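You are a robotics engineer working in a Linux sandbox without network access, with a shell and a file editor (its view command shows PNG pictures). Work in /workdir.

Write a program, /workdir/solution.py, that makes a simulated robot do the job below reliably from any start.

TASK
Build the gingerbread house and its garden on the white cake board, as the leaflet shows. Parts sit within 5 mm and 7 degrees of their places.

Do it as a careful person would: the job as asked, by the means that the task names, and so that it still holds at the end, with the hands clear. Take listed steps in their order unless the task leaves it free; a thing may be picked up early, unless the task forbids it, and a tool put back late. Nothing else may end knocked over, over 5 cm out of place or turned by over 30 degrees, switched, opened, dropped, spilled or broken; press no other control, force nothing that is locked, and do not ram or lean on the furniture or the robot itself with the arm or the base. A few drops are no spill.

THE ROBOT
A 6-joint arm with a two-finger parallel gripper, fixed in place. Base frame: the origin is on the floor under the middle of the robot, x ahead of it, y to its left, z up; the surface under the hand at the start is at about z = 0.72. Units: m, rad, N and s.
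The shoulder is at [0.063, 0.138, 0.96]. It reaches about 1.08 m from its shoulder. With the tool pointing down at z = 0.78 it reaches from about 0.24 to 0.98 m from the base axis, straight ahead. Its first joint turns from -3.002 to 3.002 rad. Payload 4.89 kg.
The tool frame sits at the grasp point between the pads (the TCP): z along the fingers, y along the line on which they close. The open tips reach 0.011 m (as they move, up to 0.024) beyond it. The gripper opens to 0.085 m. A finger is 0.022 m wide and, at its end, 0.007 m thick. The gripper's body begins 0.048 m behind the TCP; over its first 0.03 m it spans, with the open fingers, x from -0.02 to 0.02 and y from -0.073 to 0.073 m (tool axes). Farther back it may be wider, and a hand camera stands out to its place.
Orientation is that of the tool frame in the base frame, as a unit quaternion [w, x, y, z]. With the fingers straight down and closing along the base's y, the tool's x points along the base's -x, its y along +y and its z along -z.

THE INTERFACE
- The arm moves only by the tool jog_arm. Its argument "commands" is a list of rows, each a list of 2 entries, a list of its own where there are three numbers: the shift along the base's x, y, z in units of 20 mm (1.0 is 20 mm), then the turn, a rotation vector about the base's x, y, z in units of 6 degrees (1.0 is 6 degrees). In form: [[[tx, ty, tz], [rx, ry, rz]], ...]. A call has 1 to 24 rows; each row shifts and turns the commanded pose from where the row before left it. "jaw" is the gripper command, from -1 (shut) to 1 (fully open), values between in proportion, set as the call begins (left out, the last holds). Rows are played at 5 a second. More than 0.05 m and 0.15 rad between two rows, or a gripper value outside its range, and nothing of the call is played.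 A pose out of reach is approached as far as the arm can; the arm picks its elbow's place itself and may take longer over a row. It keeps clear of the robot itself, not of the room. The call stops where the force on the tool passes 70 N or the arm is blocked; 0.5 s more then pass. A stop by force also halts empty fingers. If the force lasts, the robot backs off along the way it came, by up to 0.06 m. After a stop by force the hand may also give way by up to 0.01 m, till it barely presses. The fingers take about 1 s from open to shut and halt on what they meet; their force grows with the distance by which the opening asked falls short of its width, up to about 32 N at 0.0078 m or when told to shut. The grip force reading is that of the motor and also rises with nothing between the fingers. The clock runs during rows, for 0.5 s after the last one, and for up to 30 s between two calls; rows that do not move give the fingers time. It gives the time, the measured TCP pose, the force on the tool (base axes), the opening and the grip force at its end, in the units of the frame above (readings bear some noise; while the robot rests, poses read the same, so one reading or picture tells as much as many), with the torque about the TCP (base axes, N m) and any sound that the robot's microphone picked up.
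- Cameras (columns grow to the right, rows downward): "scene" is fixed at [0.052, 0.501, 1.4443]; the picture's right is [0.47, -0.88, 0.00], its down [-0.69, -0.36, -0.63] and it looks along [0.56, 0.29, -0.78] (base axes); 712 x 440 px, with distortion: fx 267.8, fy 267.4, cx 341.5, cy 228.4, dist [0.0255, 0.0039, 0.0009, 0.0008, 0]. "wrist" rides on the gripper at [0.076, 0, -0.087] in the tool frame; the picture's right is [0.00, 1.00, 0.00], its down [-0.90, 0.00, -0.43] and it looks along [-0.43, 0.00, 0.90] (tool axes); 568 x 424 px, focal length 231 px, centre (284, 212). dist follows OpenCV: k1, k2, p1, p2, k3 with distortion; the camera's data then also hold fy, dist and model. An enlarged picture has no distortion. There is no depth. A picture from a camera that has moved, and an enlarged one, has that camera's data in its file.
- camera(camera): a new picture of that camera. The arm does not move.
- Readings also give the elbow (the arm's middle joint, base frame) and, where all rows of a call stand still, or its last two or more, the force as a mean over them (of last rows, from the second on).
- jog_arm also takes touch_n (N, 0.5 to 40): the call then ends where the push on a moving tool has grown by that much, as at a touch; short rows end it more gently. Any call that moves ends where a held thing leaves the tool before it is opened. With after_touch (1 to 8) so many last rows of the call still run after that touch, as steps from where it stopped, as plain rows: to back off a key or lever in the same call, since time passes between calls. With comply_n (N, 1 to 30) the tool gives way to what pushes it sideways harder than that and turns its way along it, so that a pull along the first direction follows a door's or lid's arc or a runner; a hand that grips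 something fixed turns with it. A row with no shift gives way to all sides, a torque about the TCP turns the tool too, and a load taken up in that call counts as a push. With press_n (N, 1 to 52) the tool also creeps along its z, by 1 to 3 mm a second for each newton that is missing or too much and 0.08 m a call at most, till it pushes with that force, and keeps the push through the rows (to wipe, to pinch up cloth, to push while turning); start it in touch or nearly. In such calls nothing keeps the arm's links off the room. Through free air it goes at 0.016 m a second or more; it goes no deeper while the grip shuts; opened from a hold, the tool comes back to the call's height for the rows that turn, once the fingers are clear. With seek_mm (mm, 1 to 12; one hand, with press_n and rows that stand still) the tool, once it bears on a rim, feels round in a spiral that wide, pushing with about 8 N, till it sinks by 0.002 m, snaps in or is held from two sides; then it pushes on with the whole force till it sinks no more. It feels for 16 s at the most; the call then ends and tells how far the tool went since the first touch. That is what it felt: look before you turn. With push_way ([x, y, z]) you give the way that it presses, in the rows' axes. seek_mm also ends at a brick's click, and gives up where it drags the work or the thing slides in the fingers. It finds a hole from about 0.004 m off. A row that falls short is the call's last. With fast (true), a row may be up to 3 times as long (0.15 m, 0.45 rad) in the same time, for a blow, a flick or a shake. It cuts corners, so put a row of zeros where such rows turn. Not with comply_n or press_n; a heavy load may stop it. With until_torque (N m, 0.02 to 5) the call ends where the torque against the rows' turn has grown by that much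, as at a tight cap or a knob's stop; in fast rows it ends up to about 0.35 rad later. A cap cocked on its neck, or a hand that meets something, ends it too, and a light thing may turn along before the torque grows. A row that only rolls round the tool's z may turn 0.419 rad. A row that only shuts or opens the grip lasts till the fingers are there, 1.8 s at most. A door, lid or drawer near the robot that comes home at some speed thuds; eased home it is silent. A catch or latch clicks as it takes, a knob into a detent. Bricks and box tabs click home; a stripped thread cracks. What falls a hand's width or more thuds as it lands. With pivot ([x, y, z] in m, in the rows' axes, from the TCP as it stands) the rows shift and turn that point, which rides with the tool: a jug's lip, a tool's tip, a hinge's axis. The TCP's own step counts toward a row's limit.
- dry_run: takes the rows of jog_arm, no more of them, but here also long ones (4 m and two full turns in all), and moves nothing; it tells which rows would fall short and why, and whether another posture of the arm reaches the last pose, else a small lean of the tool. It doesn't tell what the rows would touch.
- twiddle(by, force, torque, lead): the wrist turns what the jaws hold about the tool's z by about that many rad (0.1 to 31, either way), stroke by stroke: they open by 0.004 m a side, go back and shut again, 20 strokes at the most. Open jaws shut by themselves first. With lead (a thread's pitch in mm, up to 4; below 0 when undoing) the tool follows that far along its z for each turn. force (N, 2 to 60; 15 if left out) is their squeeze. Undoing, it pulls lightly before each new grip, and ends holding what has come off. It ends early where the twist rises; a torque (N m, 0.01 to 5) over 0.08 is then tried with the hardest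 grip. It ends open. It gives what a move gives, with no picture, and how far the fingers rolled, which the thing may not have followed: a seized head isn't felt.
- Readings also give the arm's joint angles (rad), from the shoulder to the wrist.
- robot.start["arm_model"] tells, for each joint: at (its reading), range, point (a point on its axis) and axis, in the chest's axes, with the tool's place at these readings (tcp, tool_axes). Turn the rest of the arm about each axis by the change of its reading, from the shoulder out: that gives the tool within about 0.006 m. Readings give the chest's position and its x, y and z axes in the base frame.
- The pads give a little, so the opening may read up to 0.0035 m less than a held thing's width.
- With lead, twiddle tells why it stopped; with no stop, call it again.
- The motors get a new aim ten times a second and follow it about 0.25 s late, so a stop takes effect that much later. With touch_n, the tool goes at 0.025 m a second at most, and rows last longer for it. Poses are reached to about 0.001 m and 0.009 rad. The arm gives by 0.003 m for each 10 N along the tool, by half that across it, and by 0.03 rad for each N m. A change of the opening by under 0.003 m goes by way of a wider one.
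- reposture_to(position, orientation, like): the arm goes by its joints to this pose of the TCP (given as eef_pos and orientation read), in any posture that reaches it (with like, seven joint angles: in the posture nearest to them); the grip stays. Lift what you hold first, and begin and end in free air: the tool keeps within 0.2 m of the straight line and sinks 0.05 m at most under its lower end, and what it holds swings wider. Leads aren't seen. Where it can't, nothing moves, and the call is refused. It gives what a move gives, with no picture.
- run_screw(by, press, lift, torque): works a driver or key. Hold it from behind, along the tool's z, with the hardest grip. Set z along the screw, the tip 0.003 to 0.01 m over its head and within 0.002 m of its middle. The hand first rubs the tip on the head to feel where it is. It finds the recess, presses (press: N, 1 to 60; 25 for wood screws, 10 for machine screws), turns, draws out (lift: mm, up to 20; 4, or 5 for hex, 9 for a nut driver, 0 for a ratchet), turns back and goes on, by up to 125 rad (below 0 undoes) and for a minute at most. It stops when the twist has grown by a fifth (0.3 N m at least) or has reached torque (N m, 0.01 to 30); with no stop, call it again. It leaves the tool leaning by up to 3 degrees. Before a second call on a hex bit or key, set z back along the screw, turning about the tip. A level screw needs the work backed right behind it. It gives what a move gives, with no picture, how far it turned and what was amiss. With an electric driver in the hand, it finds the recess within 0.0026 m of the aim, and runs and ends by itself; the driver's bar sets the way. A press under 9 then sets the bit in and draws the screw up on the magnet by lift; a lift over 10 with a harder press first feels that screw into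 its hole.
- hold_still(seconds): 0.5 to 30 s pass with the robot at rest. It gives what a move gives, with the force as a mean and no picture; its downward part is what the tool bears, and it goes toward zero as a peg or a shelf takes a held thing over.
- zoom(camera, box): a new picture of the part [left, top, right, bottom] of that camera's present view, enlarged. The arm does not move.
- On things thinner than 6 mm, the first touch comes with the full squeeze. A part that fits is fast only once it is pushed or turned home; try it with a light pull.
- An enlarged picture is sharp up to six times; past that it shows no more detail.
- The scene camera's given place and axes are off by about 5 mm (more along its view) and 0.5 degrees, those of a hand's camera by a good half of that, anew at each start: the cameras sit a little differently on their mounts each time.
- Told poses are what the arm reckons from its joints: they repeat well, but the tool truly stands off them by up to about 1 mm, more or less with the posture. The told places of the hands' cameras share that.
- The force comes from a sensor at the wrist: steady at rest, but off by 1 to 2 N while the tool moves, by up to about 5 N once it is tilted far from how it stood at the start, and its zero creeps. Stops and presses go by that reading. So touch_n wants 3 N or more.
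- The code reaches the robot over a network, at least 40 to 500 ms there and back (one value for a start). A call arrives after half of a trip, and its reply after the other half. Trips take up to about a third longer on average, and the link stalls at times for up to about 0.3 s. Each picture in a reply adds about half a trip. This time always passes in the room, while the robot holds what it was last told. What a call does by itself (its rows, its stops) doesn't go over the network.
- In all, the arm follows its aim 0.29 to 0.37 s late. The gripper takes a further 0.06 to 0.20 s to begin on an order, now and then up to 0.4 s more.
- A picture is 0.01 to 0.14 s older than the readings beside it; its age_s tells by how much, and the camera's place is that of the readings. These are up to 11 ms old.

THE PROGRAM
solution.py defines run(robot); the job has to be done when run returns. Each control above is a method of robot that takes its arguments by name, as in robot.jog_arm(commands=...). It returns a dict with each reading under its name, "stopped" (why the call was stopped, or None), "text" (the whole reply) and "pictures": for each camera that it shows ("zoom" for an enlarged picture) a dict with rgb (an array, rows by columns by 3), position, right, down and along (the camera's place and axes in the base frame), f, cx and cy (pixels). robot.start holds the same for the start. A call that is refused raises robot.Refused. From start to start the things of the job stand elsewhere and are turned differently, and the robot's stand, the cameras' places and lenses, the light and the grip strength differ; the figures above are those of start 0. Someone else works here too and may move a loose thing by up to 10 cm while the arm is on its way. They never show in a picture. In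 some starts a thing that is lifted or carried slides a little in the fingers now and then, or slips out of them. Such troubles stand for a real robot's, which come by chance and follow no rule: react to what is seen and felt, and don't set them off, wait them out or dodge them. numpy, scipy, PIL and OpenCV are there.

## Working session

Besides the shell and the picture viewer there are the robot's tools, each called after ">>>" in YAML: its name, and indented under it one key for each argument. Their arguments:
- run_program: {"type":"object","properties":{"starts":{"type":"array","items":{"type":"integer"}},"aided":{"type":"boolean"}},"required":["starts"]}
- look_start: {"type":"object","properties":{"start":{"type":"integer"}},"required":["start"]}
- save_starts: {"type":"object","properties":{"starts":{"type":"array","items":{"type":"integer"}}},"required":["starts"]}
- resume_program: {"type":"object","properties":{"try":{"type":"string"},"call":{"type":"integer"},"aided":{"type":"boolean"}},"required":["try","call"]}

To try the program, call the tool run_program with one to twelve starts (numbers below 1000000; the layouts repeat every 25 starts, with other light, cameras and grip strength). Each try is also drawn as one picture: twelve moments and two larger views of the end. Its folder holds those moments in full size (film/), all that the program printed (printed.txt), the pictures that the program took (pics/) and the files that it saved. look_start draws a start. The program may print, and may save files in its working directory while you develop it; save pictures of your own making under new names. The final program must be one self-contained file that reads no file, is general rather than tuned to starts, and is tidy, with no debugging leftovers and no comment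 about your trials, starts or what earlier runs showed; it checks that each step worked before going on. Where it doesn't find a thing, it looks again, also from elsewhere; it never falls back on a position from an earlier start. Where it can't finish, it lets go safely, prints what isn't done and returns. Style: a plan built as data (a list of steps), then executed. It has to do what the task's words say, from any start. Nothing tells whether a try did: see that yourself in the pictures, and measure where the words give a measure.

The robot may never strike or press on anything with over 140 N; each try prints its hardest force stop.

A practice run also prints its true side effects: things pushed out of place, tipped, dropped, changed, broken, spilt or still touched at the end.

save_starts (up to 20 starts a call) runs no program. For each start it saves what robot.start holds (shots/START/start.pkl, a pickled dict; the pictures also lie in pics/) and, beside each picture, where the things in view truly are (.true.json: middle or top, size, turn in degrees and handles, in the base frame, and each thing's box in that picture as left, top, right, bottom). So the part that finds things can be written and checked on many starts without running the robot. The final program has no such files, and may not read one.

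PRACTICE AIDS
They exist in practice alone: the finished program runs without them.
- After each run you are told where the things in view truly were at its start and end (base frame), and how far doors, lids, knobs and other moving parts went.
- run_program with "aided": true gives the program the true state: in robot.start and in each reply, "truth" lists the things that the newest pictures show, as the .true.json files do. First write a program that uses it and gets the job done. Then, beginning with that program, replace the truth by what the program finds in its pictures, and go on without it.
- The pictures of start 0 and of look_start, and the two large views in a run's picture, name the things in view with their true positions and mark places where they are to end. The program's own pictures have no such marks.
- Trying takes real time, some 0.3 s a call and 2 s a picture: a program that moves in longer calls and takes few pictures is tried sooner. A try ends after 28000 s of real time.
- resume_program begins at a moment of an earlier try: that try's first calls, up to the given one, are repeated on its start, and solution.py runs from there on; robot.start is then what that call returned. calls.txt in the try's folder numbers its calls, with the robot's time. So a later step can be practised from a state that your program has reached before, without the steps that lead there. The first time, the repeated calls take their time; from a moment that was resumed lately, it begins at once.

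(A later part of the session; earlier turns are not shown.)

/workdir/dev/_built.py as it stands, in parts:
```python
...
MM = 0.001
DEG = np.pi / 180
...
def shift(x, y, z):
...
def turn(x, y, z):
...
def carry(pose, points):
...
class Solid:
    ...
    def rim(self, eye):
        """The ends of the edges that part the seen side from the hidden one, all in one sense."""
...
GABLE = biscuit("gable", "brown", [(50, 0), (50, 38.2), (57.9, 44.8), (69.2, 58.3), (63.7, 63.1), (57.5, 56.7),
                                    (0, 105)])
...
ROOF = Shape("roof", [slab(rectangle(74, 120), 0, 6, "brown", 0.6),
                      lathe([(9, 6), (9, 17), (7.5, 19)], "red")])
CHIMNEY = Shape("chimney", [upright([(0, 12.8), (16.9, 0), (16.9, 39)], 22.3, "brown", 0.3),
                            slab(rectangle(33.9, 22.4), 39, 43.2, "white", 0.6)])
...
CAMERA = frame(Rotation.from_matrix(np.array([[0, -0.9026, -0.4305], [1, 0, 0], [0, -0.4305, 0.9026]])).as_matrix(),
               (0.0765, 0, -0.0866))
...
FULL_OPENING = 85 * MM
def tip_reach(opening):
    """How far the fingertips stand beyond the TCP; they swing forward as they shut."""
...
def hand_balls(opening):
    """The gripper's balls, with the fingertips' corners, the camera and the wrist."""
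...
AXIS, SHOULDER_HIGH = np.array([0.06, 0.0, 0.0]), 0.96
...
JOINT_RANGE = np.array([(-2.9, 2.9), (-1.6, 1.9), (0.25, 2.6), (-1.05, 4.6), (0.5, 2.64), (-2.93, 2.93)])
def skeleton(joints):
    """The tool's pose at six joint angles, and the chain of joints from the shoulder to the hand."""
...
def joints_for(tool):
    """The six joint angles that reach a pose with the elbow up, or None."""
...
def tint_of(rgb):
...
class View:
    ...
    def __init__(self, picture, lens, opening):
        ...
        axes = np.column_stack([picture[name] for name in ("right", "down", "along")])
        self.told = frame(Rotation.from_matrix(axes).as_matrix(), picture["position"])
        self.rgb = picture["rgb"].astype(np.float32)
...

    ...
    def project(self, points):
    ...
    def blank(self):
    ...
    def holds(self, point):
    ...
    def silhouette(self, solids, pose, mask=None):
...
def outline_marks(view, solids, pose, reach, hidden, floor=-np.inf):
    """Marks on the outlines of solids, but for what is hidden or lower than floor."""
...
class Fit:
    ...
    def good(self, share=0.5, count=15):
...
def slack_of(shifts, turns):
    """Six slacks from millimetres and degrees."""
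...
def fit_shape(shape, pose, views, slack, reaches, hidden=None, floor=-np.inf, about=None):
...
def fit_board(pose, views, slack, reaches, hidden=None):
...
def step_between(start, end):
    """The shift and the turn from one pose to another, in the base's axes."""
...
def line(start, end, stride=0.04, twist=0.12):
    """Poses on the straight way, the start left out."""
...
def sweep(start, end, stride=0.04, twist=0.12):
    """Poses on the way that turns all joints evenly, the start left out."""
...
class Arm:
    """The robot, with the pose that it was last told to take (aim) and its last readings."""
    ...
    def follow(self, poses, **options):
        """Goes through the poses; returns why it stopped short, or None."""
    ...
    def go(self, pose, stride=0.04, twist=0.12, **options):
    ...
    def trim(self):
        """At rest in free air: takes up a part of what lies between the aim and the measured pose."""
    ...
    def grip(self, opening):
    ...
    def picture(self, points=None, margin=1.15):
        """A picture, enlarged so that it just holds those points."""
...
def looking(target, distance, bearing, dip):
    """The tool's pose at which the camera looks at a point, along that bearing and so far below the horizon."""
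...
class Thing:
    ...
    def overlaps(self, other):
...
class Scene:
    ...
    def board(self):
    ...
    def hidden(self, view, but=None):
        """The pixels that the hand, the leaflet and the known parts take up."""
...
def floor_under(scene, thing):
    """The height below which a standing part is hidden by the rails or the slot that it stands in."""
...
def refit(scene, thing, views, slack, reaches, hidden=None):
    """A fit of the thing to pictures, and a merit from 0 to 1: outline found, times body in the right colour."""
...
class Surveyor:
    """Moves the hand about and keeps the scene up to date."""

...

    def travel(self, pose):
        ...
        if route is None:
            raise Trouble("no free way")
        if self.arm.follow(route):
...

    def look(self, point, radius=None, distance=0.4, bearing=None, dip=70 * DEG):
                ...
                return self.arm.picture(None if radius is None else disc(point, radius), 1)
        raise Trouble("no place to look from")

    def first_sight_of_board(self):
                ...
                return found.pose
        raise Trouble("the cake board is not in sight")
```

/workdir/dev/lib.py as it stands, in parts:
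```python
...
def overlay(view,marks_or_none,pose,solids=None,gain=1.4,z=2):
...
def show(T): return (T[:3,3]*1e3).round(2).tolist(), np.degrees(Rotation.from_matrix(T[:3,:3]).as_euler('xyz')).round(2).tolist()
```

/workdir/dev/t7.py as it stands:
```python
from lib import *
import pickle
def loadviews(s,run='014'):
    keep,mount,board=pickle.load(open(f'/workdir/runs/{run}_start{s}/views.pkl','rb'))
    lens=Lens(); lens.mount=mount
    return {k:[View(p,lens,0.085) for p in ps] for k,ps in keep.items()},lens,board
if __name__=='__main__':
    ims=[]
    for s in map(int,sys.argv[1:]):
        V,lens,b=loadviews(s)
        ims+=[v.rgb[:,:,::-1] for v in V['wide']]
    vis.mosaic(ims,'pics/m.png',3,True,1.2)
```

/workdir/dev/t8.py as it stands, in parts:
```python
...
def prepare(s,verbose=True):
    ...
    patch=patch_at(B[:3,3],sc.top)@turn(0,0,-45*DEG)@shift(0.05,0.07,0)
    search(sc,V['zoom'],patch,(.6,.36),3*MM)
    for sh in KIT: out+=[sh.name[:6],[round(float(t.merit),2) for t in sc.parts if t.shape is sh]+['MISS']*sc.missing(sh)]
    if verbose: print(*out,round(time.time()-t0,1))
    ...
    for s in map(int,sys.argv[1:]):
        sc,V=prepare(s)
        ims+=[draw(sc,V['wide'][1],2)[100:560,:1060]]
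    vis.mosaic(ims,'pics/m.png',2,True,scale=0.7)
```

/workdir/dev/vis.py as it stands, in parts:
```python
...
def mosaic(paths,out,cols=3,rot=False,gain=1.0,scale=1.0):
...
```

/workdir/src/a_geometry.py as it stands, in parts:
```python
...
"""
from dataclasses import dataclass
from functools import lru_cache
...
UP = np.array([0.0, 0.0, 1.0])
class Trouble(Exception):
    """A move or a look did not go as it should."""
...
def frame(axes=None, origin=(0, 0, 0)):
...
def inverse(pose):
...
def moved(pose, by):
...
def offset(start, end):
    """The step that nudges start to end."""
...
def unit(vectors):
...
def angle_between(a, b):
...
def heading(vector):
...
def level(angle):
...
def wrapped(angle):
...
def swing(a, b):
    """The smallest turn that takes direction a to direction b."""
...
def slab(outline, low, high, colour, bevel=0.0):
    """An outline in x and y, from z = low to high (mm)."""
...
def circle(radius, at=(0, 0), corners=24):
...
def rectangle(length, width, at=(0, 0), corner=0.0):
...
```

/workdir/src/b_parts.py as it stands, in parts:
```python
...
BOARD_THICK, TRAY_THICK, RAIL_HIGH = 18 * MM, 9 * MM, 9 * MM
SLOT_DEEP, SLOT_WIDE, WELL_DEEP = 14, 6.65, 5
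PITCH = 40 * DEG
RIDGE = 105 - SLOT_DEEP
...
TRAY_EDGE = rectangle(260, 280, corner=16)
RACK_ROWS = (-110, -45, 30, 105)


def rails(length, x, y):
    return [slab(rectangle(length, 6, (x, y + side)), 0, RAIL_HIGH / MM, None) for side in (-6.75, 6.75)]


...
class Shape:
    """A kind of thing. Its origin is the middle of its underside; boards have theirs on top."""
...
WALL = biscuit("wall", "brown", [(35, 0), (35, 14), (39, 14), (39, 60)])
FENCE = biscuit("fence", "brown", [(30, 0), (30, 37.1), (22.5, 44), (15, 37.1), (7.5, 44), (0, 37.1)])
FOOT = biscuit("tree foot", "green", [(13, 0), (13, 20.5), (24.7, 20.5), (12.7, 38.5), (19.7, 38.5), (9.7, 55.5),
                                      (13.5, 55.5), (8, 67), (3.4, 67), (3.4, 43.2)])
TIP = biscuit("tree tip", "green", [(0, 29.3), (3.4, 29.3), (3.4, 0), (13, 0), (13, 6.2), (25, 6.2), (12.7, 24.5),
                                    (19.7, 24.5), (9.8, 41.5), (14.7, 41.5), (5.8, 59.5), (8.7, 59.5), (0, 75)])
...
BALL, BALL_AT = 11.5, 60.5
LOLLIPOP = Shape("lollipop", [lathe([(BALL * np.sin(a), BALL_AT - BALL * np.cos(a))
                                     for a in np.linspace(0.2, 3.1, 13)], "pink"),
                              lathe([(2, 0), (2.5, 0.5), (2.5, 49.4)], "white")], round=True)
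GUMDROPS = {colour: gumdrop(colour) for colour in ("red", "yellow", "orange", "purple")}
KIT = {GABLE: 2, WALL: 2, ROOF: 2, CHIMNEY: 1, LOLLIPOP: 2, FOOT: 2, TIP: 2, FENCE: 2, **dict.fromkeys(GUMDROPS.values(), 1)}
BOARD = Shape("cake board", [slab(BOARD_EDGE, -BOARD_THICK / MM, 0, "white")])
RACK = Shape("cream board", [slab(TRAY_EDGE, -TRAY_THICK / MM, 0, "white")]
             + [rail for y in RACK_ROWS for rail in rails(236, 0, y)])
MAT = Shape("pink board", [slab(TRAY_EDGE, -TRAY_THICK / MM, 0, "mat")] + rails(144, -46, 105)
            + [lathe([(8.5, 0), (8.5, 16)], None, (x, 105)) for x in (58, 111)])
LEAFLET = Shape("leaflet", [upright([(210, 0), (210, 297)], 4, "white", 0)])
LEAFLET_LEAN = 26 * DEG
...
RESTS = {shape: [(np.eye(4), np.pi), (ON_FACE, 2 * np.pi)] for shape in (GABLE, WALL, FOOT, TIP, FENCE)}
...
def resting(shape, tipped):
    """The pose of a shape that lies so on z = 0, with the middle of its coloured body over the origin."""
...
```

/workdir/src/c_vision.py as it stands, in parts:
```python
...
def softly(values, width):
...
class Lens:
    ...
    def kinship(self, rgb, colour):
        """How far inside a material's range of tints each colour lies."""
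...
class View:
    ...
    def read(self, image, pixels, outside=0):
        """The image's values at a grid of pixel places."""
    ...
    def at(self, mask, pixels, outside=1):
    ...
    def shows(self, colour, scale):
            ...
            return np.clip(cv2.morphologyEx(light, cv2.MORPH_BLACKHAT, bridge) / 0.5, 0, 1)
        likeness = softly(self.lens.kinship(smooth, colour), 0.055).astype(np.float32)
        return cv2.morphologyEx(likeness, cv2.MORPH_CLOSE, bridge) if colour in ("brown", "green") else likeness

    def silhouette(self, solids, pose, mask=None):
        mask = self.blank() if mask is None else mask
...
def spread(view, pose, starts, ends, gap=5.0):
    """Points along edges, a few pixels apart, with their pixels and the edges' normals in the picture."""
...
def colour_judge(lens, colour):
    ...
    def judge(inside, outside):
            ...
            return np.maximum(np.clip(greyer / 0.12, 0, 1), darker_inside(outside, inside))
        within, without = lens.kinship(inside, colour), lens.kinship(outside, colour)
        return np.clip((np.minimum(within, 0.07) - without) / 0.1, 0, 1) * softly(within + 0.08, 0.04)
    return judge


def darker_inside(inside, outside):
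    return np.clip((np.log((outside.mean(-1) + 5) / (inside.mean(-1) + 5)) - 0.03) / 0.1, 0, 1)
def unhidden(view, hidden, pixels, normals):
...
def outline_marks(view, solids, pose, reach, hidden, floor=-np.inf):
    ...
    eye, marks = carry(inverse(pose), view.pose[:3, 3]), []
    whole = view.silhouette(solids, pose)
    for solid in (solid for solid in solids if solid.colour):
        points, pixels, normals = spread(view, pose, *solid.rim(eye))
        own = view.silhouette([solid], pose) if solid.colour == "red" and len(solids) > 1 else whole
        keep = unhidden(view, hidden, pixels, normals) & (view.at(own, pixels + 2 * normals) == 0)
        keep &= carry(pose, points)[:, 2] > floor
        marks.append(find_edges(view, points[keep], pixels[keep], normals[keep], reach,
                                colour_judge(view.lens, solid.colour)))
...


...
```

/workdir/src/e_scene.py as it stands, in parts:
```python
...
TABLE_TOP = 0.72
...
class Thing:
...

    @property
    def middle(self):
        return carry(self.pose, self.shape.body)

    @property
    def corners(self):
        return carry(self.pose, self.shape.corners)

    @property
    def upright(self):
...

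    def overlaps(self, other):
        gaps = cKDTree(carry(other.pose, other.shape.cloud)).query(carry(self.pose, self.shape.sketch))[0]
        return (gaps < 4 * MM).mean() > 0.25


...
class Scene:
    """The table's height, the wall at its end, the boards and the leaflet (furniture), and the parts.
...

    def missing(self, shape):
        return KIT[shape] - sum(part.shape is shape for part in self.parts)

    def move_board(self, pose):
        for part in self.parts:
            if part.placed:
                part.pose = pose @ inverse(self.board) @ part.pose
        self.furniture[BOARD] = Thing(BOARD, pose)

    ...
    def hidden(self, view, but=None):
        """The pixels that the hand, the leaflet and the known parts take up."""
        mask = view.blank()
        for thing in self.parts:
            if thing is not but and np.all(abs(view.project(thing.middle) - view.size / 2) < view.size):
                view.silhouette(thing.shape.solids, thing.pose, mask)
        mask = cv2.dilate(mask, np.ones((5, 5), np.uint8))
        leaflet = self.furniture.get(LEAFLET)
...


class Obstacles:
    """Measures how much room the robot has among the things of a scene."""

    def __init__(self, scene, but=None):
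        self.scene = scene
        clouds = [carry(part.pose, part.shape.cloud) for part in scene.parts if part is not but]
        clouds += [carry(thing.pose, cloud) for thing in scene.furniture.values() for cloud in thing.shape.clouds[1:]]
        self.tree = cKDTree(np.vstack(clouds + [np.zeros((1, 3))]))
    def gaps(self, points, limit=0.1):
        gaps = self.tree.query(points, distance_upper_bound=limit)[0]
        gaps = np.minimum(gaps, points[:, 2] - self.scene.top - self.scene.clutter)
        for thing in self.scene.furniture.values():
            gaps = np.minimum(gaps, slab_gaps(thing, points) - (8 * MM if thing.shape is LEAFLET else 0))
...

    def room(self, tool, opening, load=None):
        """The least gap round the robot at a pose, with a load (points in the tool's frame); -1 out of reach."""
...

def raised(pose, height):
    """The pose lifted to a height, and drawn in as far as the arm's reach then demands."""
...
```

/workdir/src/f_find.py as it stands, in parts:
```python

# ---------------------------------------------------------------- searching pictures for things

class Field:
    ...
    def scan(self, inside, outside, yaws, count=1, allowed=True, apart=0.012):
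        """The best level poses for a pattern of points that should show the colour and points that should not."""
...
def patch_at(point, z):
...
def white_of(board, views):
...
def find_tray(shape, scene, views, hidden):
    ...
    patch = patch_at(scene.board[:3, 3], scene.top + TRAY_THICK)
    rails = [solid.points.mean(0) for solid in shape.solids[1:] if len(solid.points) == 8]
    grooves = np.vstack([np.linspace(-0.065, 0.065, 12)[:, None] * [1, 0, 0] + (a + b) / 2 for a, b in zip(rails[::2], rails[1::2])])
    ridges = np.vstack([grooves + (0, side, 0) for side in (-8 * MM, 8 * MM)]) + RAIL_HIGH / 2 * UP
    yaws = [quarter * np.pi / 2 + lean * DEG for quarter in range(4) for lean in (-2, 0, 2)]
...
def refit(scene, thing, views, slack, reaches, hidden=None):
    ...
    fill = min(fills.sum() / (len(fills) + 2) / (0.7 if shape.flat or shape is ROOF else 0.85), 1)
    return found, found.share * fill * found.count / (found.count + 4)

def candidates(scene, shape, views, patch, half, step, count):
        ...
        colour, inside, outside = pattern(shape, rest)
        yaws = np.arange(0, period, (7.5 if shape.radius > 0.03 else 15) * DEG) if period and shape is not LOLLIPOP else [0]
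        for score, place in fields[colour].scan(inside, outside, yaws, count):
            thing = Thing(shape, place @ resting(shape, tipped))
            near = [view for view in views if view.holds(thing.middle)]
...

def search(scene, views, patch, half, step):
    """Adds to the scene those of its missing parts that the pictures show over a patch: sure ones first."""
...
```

View /workdir/pics/m.png

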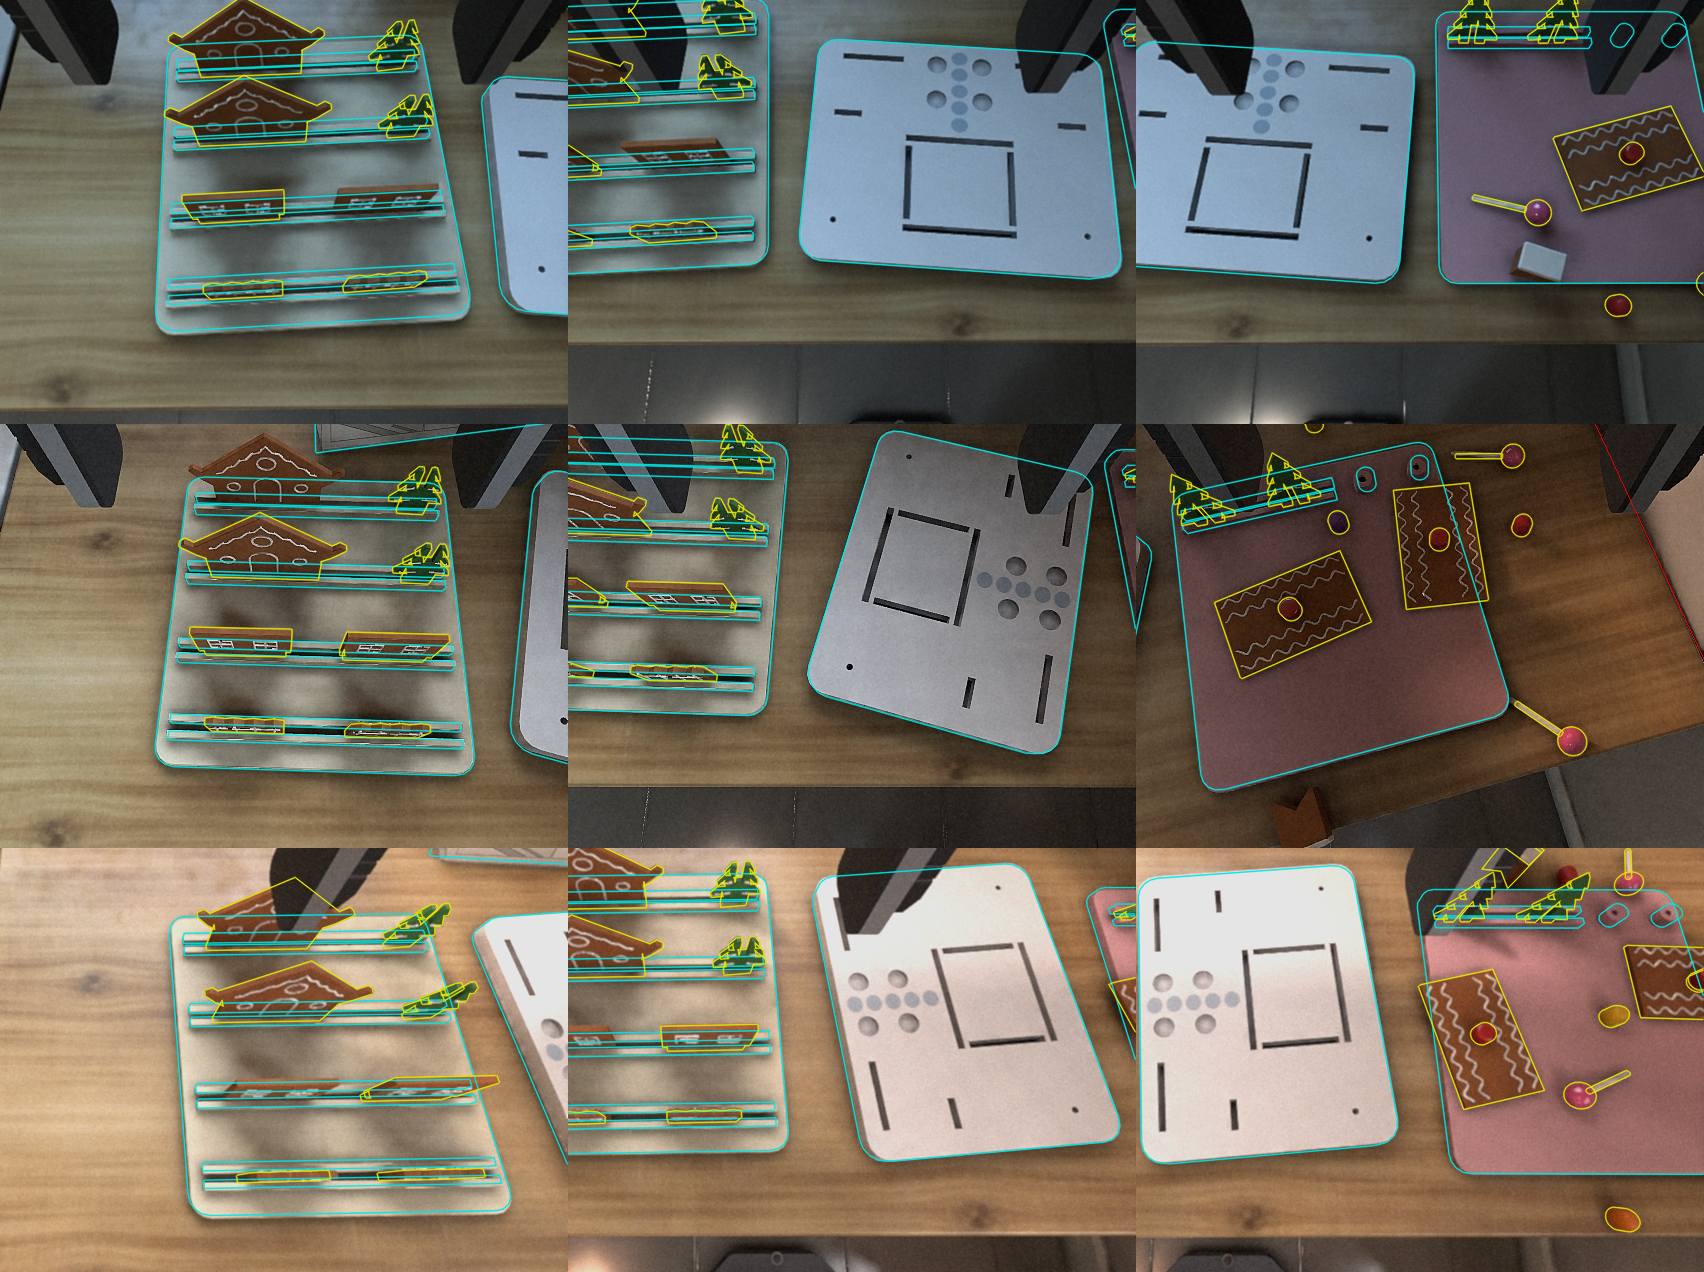

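```bash
cd /workdir && cat > dev/t11.py <<'E'
from t8 import *
ims=[]
def crop(v,sc,t,r=45):
    hid=sc.hidden(v,t); m=outline_marks(v,t.shape.solids,t.pose,2,hid,floor_under(sc,t)); c=(v.project(t.middle)*3).astype(int)
    im=np.pad(overlay(v,m,t.pose,gain=1.5,z=3),((3*r,3*r),(3*r,3*r),(0,0)))
    return im[c[1]:c[1]+6*r,c[0]:c[0]+6*r]
for s,sh,pose in ((34,CHIMNEY,shift(.503,.144,.729)@turn(0,0,116*DEG)),(45,CHIMNEY,shift(.491,.183,.72)@turn(0,0,127*DEG)),(43,GABLE,shift(.295,.771,.729)@turn(0,0,-47*DEG)),(45,ROOF,shift(.808,.136,.72)@turn(0,0,-46*DEG))):
    sc,V=prepare(s,False); t=Thing(sh,pose); sc.parts=[p for p in sc.parts if not t.overlaps(p)]
    near=[v for v in V['zoom'] if v.holds(t.middle)]
    f,m=refit(sc,t,near,slack_of((5, 5, 3), (3, 3, 12)), (5, 4, 2, 1, 0.6)); t.pose=f.pose
    print(s,sh.name,'share',round(f.share,2),f.count,'merit',round(m,2))
    for v in near[:2]:
        ims.append(crop(v,sc,t,35 if sh is CHIMNEY else 80))
        sil=v.silhouette(sh.solids[:1],t.pose)&~v.silhouette(sh.solids[1:],t.pose); ring=cv2.dilate(sil,np.ones((13,13),np.uint8))&~cv2.dilate(v.silhouette(sh.solids,t.pose),np.ones((5,5),np.uint8))
        T=tint_of(cv2.blur(v.rgb,(3,3)))-v.lens.white
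        print('    in',np.percentile(T[sil==1],(25,50,75),axis=0).T.round(2).tolist(),v.rgb[sil==1].mean(0).round(),'out',np.percentile(T[ring==1],(25,50,75),axis=0).T.round(2).tolist())
vis.mosaic([cv2.resize(i,(360,360)) for i in ims],'pics/m.png',4,True)
E
python3 dev/t11.py
```

```text
34 chimney share 0.52 45 merit 0.44
    in [[0.3, 0.39, 0.56], [-0.48, -0.27, -0.16]] [55. 43. 38.] out [[0.25, 0.26, 0.28], [-0.31, 0.03, 0.05]]
    in [[0.31, 0.59, 0.73], [-0.56, -0.38, -0.18]] [29. 21. 18.] out [[0.24, 0.27, 0.29], [-0.3, 0.01, 0.04]]
45 chimney share 0.63 65 merit 0.48
    in [[0.26, 0.41, 0.47], [-0.4, -0.37, -0.21]] [39. 33. 27.] out [[0.23, 0.24, 0.27], [-0.38, -0.36, -0.33]]
    in [[0.41, 0.51, 0.55], [-0.53, -0.48, -0.39]] [29. 22. 16.] out [[0.25, 0.27, 0.29], [-0.42, -0.38, -0.36]]
43 gable share 1.0 53 merit 0.93
    in [[0.31, 0.46, 0.49], [-0.53, -0.48, -0.31]] [74. 49. 34.] out [[0.03, 0.12, 0.13], [-0.23, -0.21, -0.15]]
    in [[-0.07, -0.05, 0.02], [-0.02, 0.03, 0.05]] [51. 48. 48.] out [[-0.07, -0.04, 0.01], [-0.02, 0.02, 0.04]]
45 roof share 0.74 150 merit 0.72
    in [[0.46, 0.62, 0.66], [-0.68, -0.62, -0.41]] [46. 33. 22.] out [[0.35, 0.38, 0.42], [-0.56, -0.52, -0.47]]
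    in [[0.5, 0.63, 0.67], [-0.7, -0.64, -0.47]] [49. 34. 23.] out [[0.37, 0.41, 0.43], [-0.58, -0.54, -0.49]]
```

View /workdir/pics/m.png

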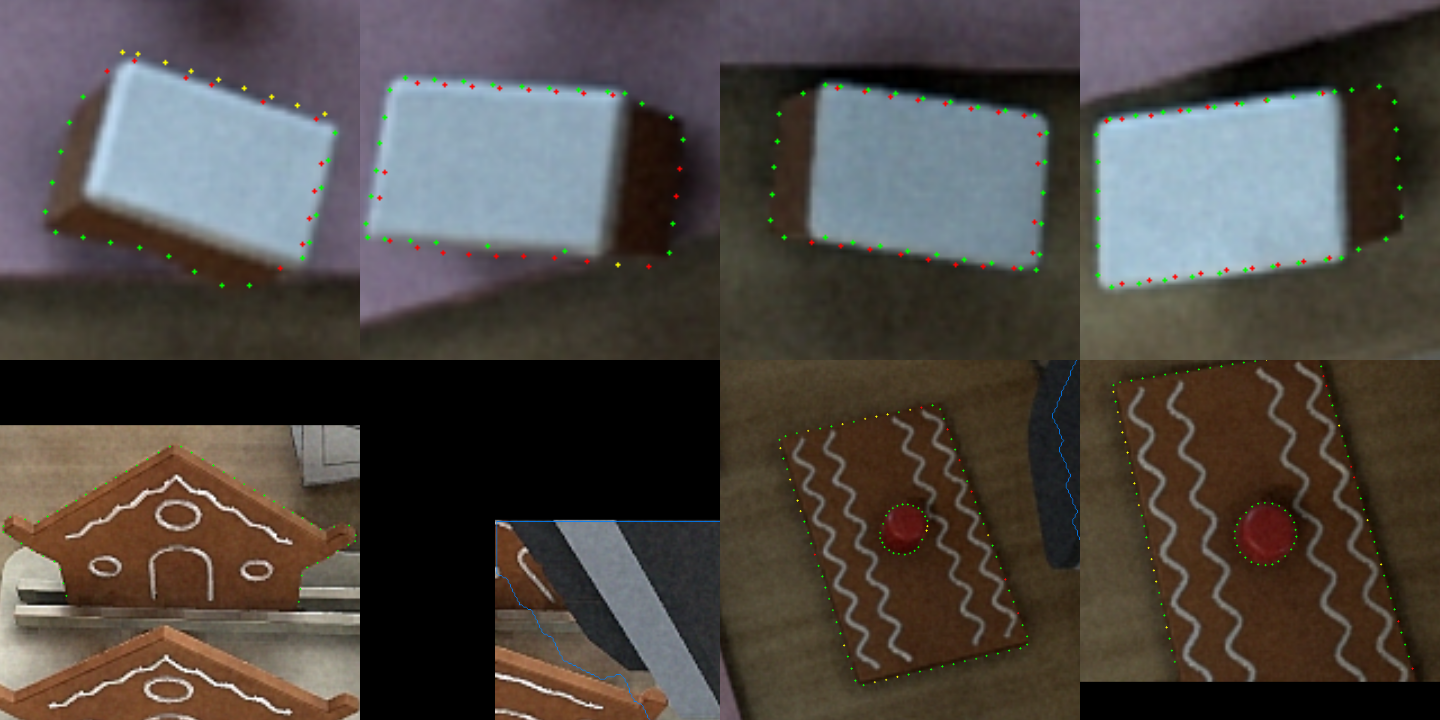

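```bash
cd /workdir && python3 - <<'E'
p='src/c_vision.py'; s=open(p).read()
s=s.replace('''    whole = view.silhouette(solids, pose)
    for solid in (solid for solid in solids if solid.colour):
        points, pixels, normals = spread(view, pose, *solid.rim(eye))
        own = view.silhouette([solid], pose) if solid.colour == "red" and len(solids) > 1 else whole
        keep = unhidden(view, hidden, pixels, normals) & (view.at(own, pixels + 2 * normals) == 0)
        keep &= carry(pose, points)[:, 2] > floor
''','''    whole, trimmings = view.silhouette(solids, pose), view.silhouette(solids[1:], pose)
    for solid in (solid for solid in solids if solid.colour):
        points, pixels, normals = spread(view, pose, *solid.rim(eye))
        own = trimmings if solid.colour == "red" and len(solids) > 1 else whole
        keep = unhidden(view, hidden, pixels, normals) & (view.at(own, pixels + 2 * normals) == 0)
        keep &= carry(pose, points)[:, 2] > floor
        if solid is solids[0]:
            keep &= view.at(trimmings, pixels - 2 * normals) == 0
''')
s=s.replace('''        within, without = lens.kinship(inside, colour), lens.kinship(outside, colour)
        return np.clip((np.minimum(within, 0.07) - without) / 0.1, 0, 1) * softly(within + 0.08, 0.04)
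''','''        within, without = lens.kinship(inside, colour), lens.kinship(outside, colour)
        apart = (np.minimum(within, 0.07) - without) / 0.1
        if colour == "brown":
            apart = np.maximum(apart, (tint_of(inside) - tint_of(outside))[..., 0] / 0.15 - 0.3)
        return np.clip(apart, 0, 1) * softly(within + 0.08, 0.04)
''')
s=s.replace('''        likeness = softly(self.lens.kinship(smooth, colour), 0.055).astype(np.float32)
''','''        likeness = softly(self.lens.kinship(smooth, colour), 0.055).astype(np.float32)
        if colour == "brown":
            likeness *= np.clip((tint_of(smooth)[..., 0] - self.lens.white[0]) / 0.55, 0, 1.1) ** 1.5
''')
open(p,'w').write(s)
p='src/f_find.py'; s=open(p).read()
s=s.replace("fields[colour].scan(inside, outside, yaws, count):","fields[colour].scan(inside, outside, yaws, count, apart=max(0.012, 0.4 * shape.radius)):")
open(p,'w').write(s)
E
python3 dev/t8.py 34 43 44 45
cat > dev/t12.py <<'E'
from t8 import *
sc,V=prepare(43,False)
patch=patch_at(sc.board[:3,3],sc.top)@turn(0,0,-45*DEG)@shift(0.05,0.07,0)
for sh in (GABLE,CHIMNEY):
  for m,t in candidates(sc,sh,V['zoom'],patch,(.6,.36),3*MM,4): print(sh.name,round(m,2),show(t.pose))
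E
python3 dev/t12.py
```

```text
34 pink board -45.51 cream board -42.58 gable [0.93, 0.9] wall [0.83, 'MISS'] roof [0.76, 0.67] chimne [0.58] lollip [0.9, 0.79] tree f [0.75, 0.75] tree t [0.76, 0.71] fence [0.76, 0.59] red gu [0.69] yellow [0.86] orange [0.83] purple [0.78] 10.1
43 pink board -44.96 cream board -46.48 gable [0.93, 'MISS'] wall [0.76, 0.46] roof [0.93, 0.86] chimne [0.48] lollip [0.94, 0.89] tree f [0.84, 0.79] tree t [0.84, 0.82] fence [0.67, 0.57] red gu [0.8] yellow [0.9] orange [0.76] purple [0.76] 12.2
44 pink board -45.36 cream board -44.36 gable [0.87, 0.71] wall [0.6, 'MISS'] roof [0.85, 'MISS'] chimne [0.76] lollip [0.88, 0.86] tree f [0.9, 0.85] tree t [0.81, 0.73] fence [0.71, 'MISS'] red gu [0.77] yellow [0.94] orange [0.7] purple [0.89] 10.6
45 pink board -45.26 cream board -45.07 gable [0.93, 0.93] wall [0.83, 'MISS'] roof [0.89, 0.5] chimne [0.76] lollip [0.89, 0.86] tree f [0.88, 0.81] tree t [0.92, 0.67] fence [0.77, 0.68] red gu [0.93] yellow [0.92] orange [0.79] purple [0.8] 10.3
gable 0.03 ([311.41, 762.54, 729.04], [0.04, -0.11, -41.48])
gable 0.1 ([513.43, 157.7, 719.87], [0.03, -0.0, -45.41])
gable 0.26 ([522.77, 120.0, 719.92], [-0.13, -0.03, -47.19])
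gable 0.02 ([165.32, 682.9, 728.89], [0.08, -0.14, -43.71])
gable 0.09 ([294.2, 763.68, 722.83], [90.02, -0.09, 130.66])
gable 0.03 ([508.19, 88.95, 722.92], [90.06, -0.04, 165.42])
chimney 0.01 ([654.13, 71.29, 729.02], [0.25, 0.01, 43.03])
chimney 0.0 ([157.46, 574.03, 729.03], [-0.24, 0.03, -50.34])
chimney 0.0 ([183.74, 603.97, 729.3], [0.06, 0.35, 42.41])
chimney 0.0 ([380.14, 311.39, 737.99], [0.02, 0.1, -59.43])
chimney 0.6 ([513.41, 164.5, 731.19], [90.01, -0.02, -38.05])
chimney 0.14 ([344.85, 742.47, 740.04], [90.02, -0.08, -179.83])
chimney 0.18 ([511.96, 114.99, 731.22], [90.13, -0.02, 149.94])
chimney 0.2 ([312.58, 741.67, 740.01], [90.02, 0.1, 147.07])
chimney 0.17 ([528.21, 152.85, 737.02], [-49.11, 89.46, -168.2])
chimney 0.2 ([350.14, 769.71, 745.58], [-81.52, 89.86, 144.16])
chimney 0.4 ([332.8, 748.01, 746.52], [-107.57, 89.67, 26.26])
chimney 0.4 ([333.35, 804.0, 737.0], [4.95, 89.93, -66.94])
chimney 0.04 ([516.56, 131.65, 763.1], [-179.97, -0.0, 43.69])
chimney 0.28 ([339.24, 779.63, 763.03], [-179.88, 0.2, 118.53])
chimney 0.13 ([334.41, 750.39, 771.95], [-179.93, 0.06, 30.22])
chimney 0.36 ([189.24, 664.84, 772.14], [-179.73, 0.32, -47.99])
```

```bash
cd /workdir && cat dev/exp5.py && cut -c1-420 runs/013_start0/log.txt | head -40
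```

```text
def run(robot):
    arm=start0(robot); B=B0
    G=shift(.23603,.70986,.7285)@turn(0,0,-45.05*DEG)
    grasp=shift(0,0,0.105-0.04+0.024)@POINT_DOWN
    hop(arm,moved(G@grasp,(0,0,.05)),0.93); jaw(arm,12); arm.go(G@grasp,0.01); jaw(arm,4,2)
    H0=inverse(arm.pose)@G
    def held(H,tag):
        v=arm.picture(carry(arm.pose@H,[[-.072,0,.058],[-.03,0.01,.08],[0,-0.01,.1]])); T=exact(v)
        f=fit_shape(GABLE,T@H,[v],slack_of(2,1),(2,1,.4),about=T); log(tag,'held',r3(offset(inverse(grasp),inverse(T)@f.pose)),round(f.share,2))
        return inverse(T)@f.pose
    slot=B@shift(0,-.008,0); flat=B@shift(0,.02,0)@turn(0,0,0.3)
    H=nudged(inverse(grasp),[.0013,-.0004,.0008,-.004,-.0046,-.001])
    hop(arm,moved(flat,(0,0,.004))@inverse(H),0.93); arm.follow([arm.aim]*3); f0=arm.force
    def rep(tag,ref):
        log(tag,'aim',r3(offset(ref,arm.aim@H)[:3],n=1),'got',r3(offset(ref,arm.pose@H),n=1),'F',r3(ref[:3,:3].T@(arm.force-f0),1,1),'now',r3(arm.reply['contact_force'][2]-f0[2],1,1),arm.stopped or '',heard(arm) or '')
    def to(ref,x,y,z,tag='',stride=0.004,**kw):
        p=ref@shift(x*MM,y*MM,z*MM)@inverse(H); arm.follow(line(arm.aim,p,stride)+[p]*(0 if kw else 3),**kw); rep(tag,ref)
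    for z in (4,1,0,-1,-2,-3,-3,8,4,-3,8,4): to(flat,0,0,z)
    held(H,'pressed')
    to(flat,0,0,-5,'touch',0.001,touch_n=3); arm.follow([arm.aim]*3); rep('rest',flat)
    to(flat,0,0,8); to(flat,0,0,4)
    held(H,'touched')
    hop(arm,moved(slot,(0,0,.005))@inverse(H),0.84); rep('over',slot)
    for x,y in ((0,0),(0,.6),(0,-.6),(.7,0),(-.7,0),(0,1.2),(0,-1.2)):
        arm.follow([slot@shift(x*MM,y*MM,.008)@inverse(H)])
        to(slot,x,y,-2.5,'slot')
    to(slot,0,1.2,8); to(slot,0,1.2,0)
    arm.follow([arm.aim]*3,press_n=4,seek_mm=3); rep('seek',slot); log(arm.reply['text'].split('\n')[-2:],arm.reply['clock'])
    held(H,'sought')
    jaw(arm,14); arm.go(moved(arm.aim,(0,0,.05)))
   ask 12 open 11.5 F 0.0 [ 0.2 -0.3 -0.1] []
   ask 4 open 6.1 F 9.0 [-0.7 -0.4  0.5] []
 aim [0.0, 0.0, 4.0] got [-0.3, 0.3, 4.2, 0.1, 4.5, 2.0] F [-0.0, 0.1, -0.2] now -0.2  
 aim [0.0, 0.0, 1.0] got [-0.4, 0.2, 1.0, 0.1, 4.5, 2.0] F [-0.1, 0.3, -0.2] now -0.2  
 aim [0.0, 0.0, 0.0] got [-0.2, -0.1, 0.1, 0.1, 4.5, 2.0] F [-0.1, -0.1, 0.2] now 0.1  
 aim [0.0, 0.0, -1.0] got [0.1, -0.1, -0.0, -1.0, 0.2, 2.0] F [-0.2, -0.1, 2.6] now 2.6  
 aim [0.0, 0.0, -2.0] got [-0.0, -0.1, -0.2, -1.4, 2.1, 2.0] F [-0.2, -0.1, 5.1] now 5.0  
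 aim [0.0, 0.0, -3.0] got [0.0, 0.0, -0.2, -1.4, 2.1, 2.0] F [-0.7, -0.3, 7.5] now 7.4  
 aim [0.0, 0.0, -3.0] got [0.1, 0.1, -0.2, -1.4, 2.1, 2.0] F [-0.6, -0.3, 7.5] now 7.7  
 aim [0.0, 0.0, 8.0] got [-0.5, -0.2, 7.9, 0.1, 4.5, 2.0] F [0.5, 0.2, -0.5] now -0.8  
 aim [0.0, 0.0, 4.0] got [-0.5, -0.2, 4.0, 0.1, 4.5, 2.0] F [0.2, 0.2, -0.2] now -0.4  
 aim [0.0, 0.0, -3.0] got [-0.5, 0.6, -0.3, 0.1, 4.5, 2.0] F [-0.6, -0.5, 5.9] now 6.5  
 aim [0.0, 0.0, 8.0] got [-0.6, -0.1, 7.5, 0.1, 4.5, 2.0] F [0.1, 0.0, -0.2] now -0.2  
 aim [0.0, 0.0, 4.0] got [-0.8, -0.1, 4.5, 0.1, 4.5, 2.0] F [-0.2, 0.6, -0.1] now 0.1  
pressed held [1.34, -0.39, 0.64, -3.67, -4.25, -2.07] 1.0
touch aim [-0.8, -0.1, -0.1] got [-0.8, -0.1, -0.1, 0.1, 4.5, 2.0] F [-0.1, 0.4, 0.4] now 0.4 stopped in row 7: the force on the tool changed by as much as was asked; the commanded pose now lies on the row's line, as far along as the tool got 
rest aim [-0.8, -0.1, -0.1] got [-0.8, -0.1, -0.1, 0.1, 4.5, 2.0] F [0.0, 0.3, 0.4] now 0.3  
 aim [0.0, 0.0, 8.0] got [0.1, -0.0, 7.7, 0.8, -7.6, 1.9] F [0.3, 0.3, 0.0] now 0.1  
 aim [0.0, 0.0, 4.0] got [0.3, -0.1, 3.7, 0.8, -7.6, 1.9] F [0.3, 0.5, -0.1] now -0.2  
touched held [1.35, -0.39, 0.68, -3.74, -4.42, -1.92] 1.0
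over aim [0.0, 0.0, 5.0] got [0.7, -0.5, 4.9, -2.1, -3.9, 0.5] F [0.0, 0.4, -0.2] now -0.2  
slot aim [0.0, 0.0, -2.5] got [0.7, -0.6, -2.1, -2.1, -3.9, 0.5] F [0.4, -0.4, 0.3] now 0.3  
slot aim [0.0, 0.6, -2.5] got [0.5, 0.9, -0.2, -2.1, -3.9, 3.1] F [1.0, -0.4, 5.4] now 5.6  
slot aim [-0.0, -0.6, -2.5] got [0.4, -1.5, -1.9, -2.1, -3.9, 3.1] F [0.3, 0.3, 0.0] now -0.2  
slot aim [0.7, 0.0, -2.5] got [0.6, -0.7, -2.7, -2.1, -3.9, 0.5] F [-0.5, -0.3, 0.3] now 0.1  
slot aim [-0.7, 0.0, -2.5] got [0.1, -0.6, -2.7, -4.0, -4.6, 0.5] F [0.2, -0.3, 0.4] now 0.2  
slot aim [-0.0, 1.2, -2.5] got [0.4, 0.9, -0.3, -2.1, -3.9, 3.1] F [0.0, 0.1, 4.9] now 4.8  
slot aim [0.0, -1.2, -2.5] got [0.4, -1.5, -2.5, -2.1, -3.9, 3.1] F [-0.2, 0.4, 0.3] now 0.0  
 aim [-0.0, 1.2, 8.0] got [0.2, 0.9, 8.1, -2.1, -3.9, 3.1] F [-0.2, 0.2, -0.4] now -0.4  
 aim [-0.0, 1.2, 0.0] got [0.3, 0.8, -0.4, -2.1, -3.9, 3.1] F [-0.4, 0.5, 0.1] now 0.1  
seek aim [-0.2, -0.6, -13.6] got [-0.2, -0.6, -13.6, -2.1, -3.9, 3.1] F [0.1, 0.3, 2.7] now 0.8 stopped in row 3: it sank and bears again, or is held from two sides; the commanded pose is now the measured one 
['chest axes: [[1.0, 0.0, 0.0], [0.0, 1.0, 0.0], [0.0, 0.0, 1.0]]', 'stopped in row 3: it sank and bears again, or is held from two sides; the commanded pose is now the measured one'] 82.5
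sought held [1.21, -0.38, 0.91, -4.91, -2.4, -0.32] 1.0
   ask 14 open 14.1 F 0.0 [0.1 0.3 0.2] []
```

```bash
cd /workdir && python3 - <<'E'
p='src/b_parts.py'; s=open(p).read()
s=s.replace('''RACK_ROWS = (-110, -45, 30, 105)


def rails(length, x, y):
    return [slab(rectangle(length, 6, (x, y + side)), 0, RAIL_HIGH / MM, None) for side in (-6.75, 6.75)]
''','''RACK_GROOVES, MAT_GROOVES = [(236, 0, y) for y in (-110, -45, 30, 105)], [(144, -46, 105)]     # length, x, y


def rails(grooves):
    return [slab(rectangle(length, 6, (x, y + side)), 0, RAIL_HIGH / MM, None)
            for length, x, y in grooves for side in (-6.75, 6.75)]


def down_the_middle(grooves, gap):
    """Points along grooves, in metres."""
    return np.array([(x + along, y, 0) for length, x, y in grooves for along in np.arange(15 - length / 2, length / 2 - 14, gap)]) * MM
''')
s=s.replace('''RACK = Shape("cream board", [slab(TRAY_EDGE, -TRAY_THICK / MM, 0, "white")]
             + [rail for y in RACK_ROWS for rail in rails(236, 0, y)])''','''RACK = Shape("cream board", [slab(TRAY_EDGE, -TRAY_THICK / MM, 0, "white")] + rails(RACK_GROOVES))''')
s=s.replace("rails(144, -46, 105)","rails(MAT_GROOVES)")
s=s.replace('LEAFLET = Shape(','GROOVES = {RACK: RACK_GROOVES, MAT: MAT_GROOVES}\nLEAFLET = Shape(')
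s+='''

def spins(shape):
    """The turns that leave a shape as it was."""
    return [turn(0, 0, angle) for angle in np.arange(0, 360, 15 if shape.round else 180) * DEG]
'''
open(p,'w').write(s)

p='src/f_find.py'; s=open(p).read()
s=s.replace('''    rails = [solid.points.mean(0) for solid in shape.solids[1:] if len(solid.points) == 8]
    grooves = np.vstack([np.linspace(-0.065, 0.065, 12)[:, None] * [1, 0, 0] + (a + b) / 2 for a, b in zip(rails[::2], rails[1::2])])
''','''    grooves = down_the_middle(GROOVES[shape], 12) + RAIL_HIGH / 2 * UP
''')
s=s.replace('''        yaws = np.arange(0, period, (7.5 if shape.radius > 0.03 else 15) * DEG) if period and shape is not LOLLIPOP else [0]
        for score, place in fields[colour].scan(inside, outside, yaws, count, apart=max(0.012, 0.4 * shape.radius)):
''','''        field, apart = fields[colour], max(0.012, 0.4 * shape.radius)
        yaws = np.arange(0, period, (7.5 if shape.radius > 0.03 else 15) * DEG) if period and shape is not LOLLIPOP else [0]
        peaks = field.scan(inside, outside, yaws, count, apart=apart)
        for tray in (tray for tray in GROOVES if tray in scene.furniture and shape.flat and rest == 0):
            local = inverse(patch) @ scene.furniture[tray].pose
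            grooves = cKDTree(carry(patch @ local, down_the_middle(GROOVES[tray], 3))[:, :2])
            peaks += field.scan(inside, outside, [heading(local[:3, 0])], count, grooves.query(field.places[..., :2])[0] < 5 * MM, apart)
        for score, place in peaks:
''')
a=s.index('def search(')
s=s[:a]+'''def search(scene, views, patch, half, step, least):
    """Adds to the scene those of its missing parts that the pictures surely show over a patch.

    Returns the points at which they may show others, the likeliest first.
    """
    finds = []
    for sure in (0.75, least):
        finds = sorted((find for shape in KIT if scene.missing(shape)
                        for find in candidates(scene, shape, views, patch, half, step, 2 * scene.missing(shape) + 2)),
                       key=lambda find: -find[0] - 2 * find[1].shape.radius)
        for merit, thing in finds:
            if merit > sure and scene.admits(thing):
                scene.parts.append(thing.squared())
    return [thing.middle for merit, thing in finds if merit > 0.3 and scene.admits(thing)]
'''
s=s.replace('''    return found, found.share * fill * found.count / (found.count + 4)''','''    return found, found.share * fill * found.count / (found.count + 4)''')
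open(p,'w').write(s)

p='src/e_scene.py'; s=open(p).read()
s=s.replace('''    def overlaps(self, other):
        gaps = cKDTree(carry(other.pose, other.shape.cloud)).query(carry(self.pose, self.shape.sketch))[0]
        return (gaps < 4 * MM).mean() > 0.25
''','''    def gaps_to(self, other):
        return cKDTree(carry(other.pose, other.shape.cloud)).query(carry(self.pose, self.shape.sketch))[0]

    def squared(self):
        """The same thing; a round one that lies is spun so that its y is level."""
        if self.shape.round and not self.upright:
            self.pose = self.pose @ turn(0, 0, heading(self.pose[2, :2]))
        return self
''')
s=s.replace('''    def move_board(''','''    def admits(self, thing):
        """Whether such a part is missing, and no other is known to be where it is."""
        return self.missing(thing.shape) and all((thing.gaps_to(part) < 4 * MM).mean() < 0.25 for part in self.parts)

    def move_board(''')
s=s.replace('''        """The pixels that the hand, the leaflet and the known parts take up."""
        mask = view.blank()
        for thing in self.parts:
            if thing is not but and np.all(abs(view.project(thing.middle) - view.size / 2) < view.size):
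                view.silhouette(thing.shape.solids, thing.pose, mask)
''','''        """The pixels that the hand, the leaflet and the known parts take up; for one part, those that may mask it."""
        mask, eye = view.blank(), view.pose[:3, 3]
        for thing in self.parts:
            behind = but and np.linalg.norm(thing.corners - eye, axis=1).min() > np.linalg.norm(but.middle - eye)
            if thing is not but and not (behind and thing.shape.colour != but.shape.colour):
                view.silhouette(thing.shape.solids, thing.pose, mask)
''')
a=s.index('    def room(self')
s=s[:a]+'''    def room(self, tool, opening, load=None, floor=0.0):
        """The least gap round the robot at a pose, with a load (points in the tool's frame); -1 out of reach.

        All that is lower than floor above the table counts as taken.
        """
        joints = joints_for(tool)
        if joints is None:
            return -1.0
        hand, chain = hand_balls(round(opening, 3)), skeleton(joints)[1]
        if load is not None:
            hand = np.vstack([hand, np.c_[load, np.zeros(len(load))]])
        centres, small = carry(tool, hand[:, :3]), hand[:, 3] < 15 * MM
        forearm = np.linspace(chain[1], chain[2], 9)
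        links = np.vstack([forearm, np.linspace(chain[2], chain[3], 4), np.linspace(chain[3], chain[4], 3)])
        itself = np.linalg.norm(centres[~small, None] - forearm, axis=2).min(1) - hand[~small, 3] - 0.045
        column = np.linalg.norm(np.vstack([centres, chain[3:]])[:, :2] - AXIS[:2], axis=1) - 0.2
        return min((self.gaps(centres[small], 0.04) - hand[small, 3]).min(), itself.min(), column.min(),
                   (self.gaps(centres[~small]) - hand[~small, 3]).min(), self.gaps(links).min() - 0.06,
                   (centres[:, 2] - hand[:, 3]).min() - self.scene.top - floor)

    def clear(self, poses, opening, load=None, margin=0.0, floor=0.0):
        return all(self.room(pose, opening, load, floor) > margin for pose in poses[::5] + poses)

    def lift_to_clear(self, shape, pose):
        """How far a part has to be raised from a pose to stand free of everything."""
        points = carry(pose, shape.cloud)
        lifts = np.arange(0.15, -MM, -MM)
        return next((lift for lift in lifts if self.gaps(points + lift * UP, 0.01).min() < 1.5 * MM), 0.0)

    def route(self, start, end, opening, load=None):
        """Poses that lead from start to end well clear of everything, over the top if need be; or None."""
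        low = min(self.room(start, opening, load), self.room(end, opening, load), 0.014) - 2 * MM
        near = np.linalg.norm(step_between(start, end) / slack_of(130, 40)) < 1
        if near and low > 4 * MM and self.clear(line(start, end, 0.01), opening, load, low):
            return line(start, end, 0.025)
        for height in np.arange(0.12, 0.42, 0.03):
            up, over = (raised(pose, self.scene.top + height) for pose in (start, end))
            if (self.clear(sweep(up, over, 0.015, 0.08), opening, load, 0.012, 0.07)
                    and self.clear(line(start, up, 0.01) + line(over, end, 0.01), opening, load, min(low, 4 * MM))):
                return ((line(start, up, 0.025) if up is not start else []) + sweep(up, over)
                        + (line(over, end, 0.025) if over is not end else []))
        return None


'''+s[s.index('def raised'):]
s=s.replace('''    def __init__(self, scene, but=None):
        self.scene = scene
        clouds = [carry(part.pose, part.shape.cloud) for part in scene.parts if part is not but]
''','''    def __init__(self, scene, but=None):
        self.scene = scene
        clouds = [carry(part.pose, part.shape.cloud) for part in scene.parts if part is not but]
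''')
open(p,'w').write(s)
E
cat > src/g_look.py <<'E'


# ---------------------------------------------------------------- looking round

def disc(middle, radius):
    return middle + np.c_[circle(radius, corners=8), np.zeros(8)]


class Surveyor:
    """Moves the hand about and keeps the scene up to date."""

    def __init__(self, robot):
        self.arm, self.scene = Arm(robot), Scene()
        self.fixed_camera = robot.start["pictures"]["scene"]

    def travel(self, pose, load=None):
        route = Obstacles(self.scene).route(self.arm.aim, pose, self.arm.opening, load)
        if route is None:
            raise Trouble("no free way")
        if self.arm.follow(route):
            raise Trouble(self.arm.stopped)
        self.arm.trim()

    def look(self, point, radius=None, distance=0.4, bearing=None, dip=60 * DEG, thing=None):
        """A view of a point, enlarged to hold that radius: as nearly from the asked side as room and sight allow."""
        bearing = heading(point - AXIS) if bearing is None else bearing
        obstacles, others, options = Obstacles(self.scene), Obstacles(self.scene, thing), []
        for aside, steeper, farther in product((0, 20, -20, 45, -45, 75, -75, 110, -110), (0, -12, 12, 24), (1, 1.2, 1.5)):
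            pose = looking(point, distance * farther, bearing + aside * DEG, dip + steeper * DEG)
            cost = abs(aside) / 45 + abs(steeper) / 15 + (farther - 1) * 4
            if thing and joints_for(pose) is not None:
                cost += 6 * others.masked(thing, carry(pose, CAMERA[:3, 3]))
                cost += 3 * thing.shape.flat * thing.upright * (1 - abs(level(bearing + aside * DEG) @ thing.pose[:3, 1]))
            options.append((cost, pose))
        for _, pose in sorted(options, key=lambda option: option[0]):
            if (min(obstacles.room(pose, opening, floor=0.05) for opening in (FULL_OPENING, self.arm.opening)) > 0.02
                    and obstacles.route(self.arm.aim, pose, self.arm.opening)):
                self.travel(pose)
                if self.arm.opening < FULL_OPENING - 5 * MM:
                    self.arm.grip(FULL_OPENING)
                if radius is None:
                    return self.arm.picture()
                return self.arm.picture(np.vstack([disc(point, radius), thing.corners if thing else point]))
        raise Trouble("no place to look from")

    def looks(self, *requests):
        """The views for those of the requests (arguments of look) that can be had."""
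        views = []
        for request in requests:
            with suppress(Trouble):
                views.append(self.look(*request))
        return views

    def first_sight_of_board(self):
        """Wide views, beginning where the fixed camera points, until one shows the cake board."""
        eye, along = np.array(self.fixed_camera["position"]), np.array(self.fixed_camera["along"])
        facing = heading(self.arm.pose[:3, 3] - AXIS)
        facing += np.clip(wrapped(heading(eye + along * (TABLE_TOP - eye[2]) / along[2] - AXIS) - facing), -30 * DEG, 30 * DEG)
        for aside, reach in ((0, 0.6), (20, 0.6), (-20, 0.6), (0, 0.75), (45, 0.6), (-35, 0.6), (75, 0.6)):
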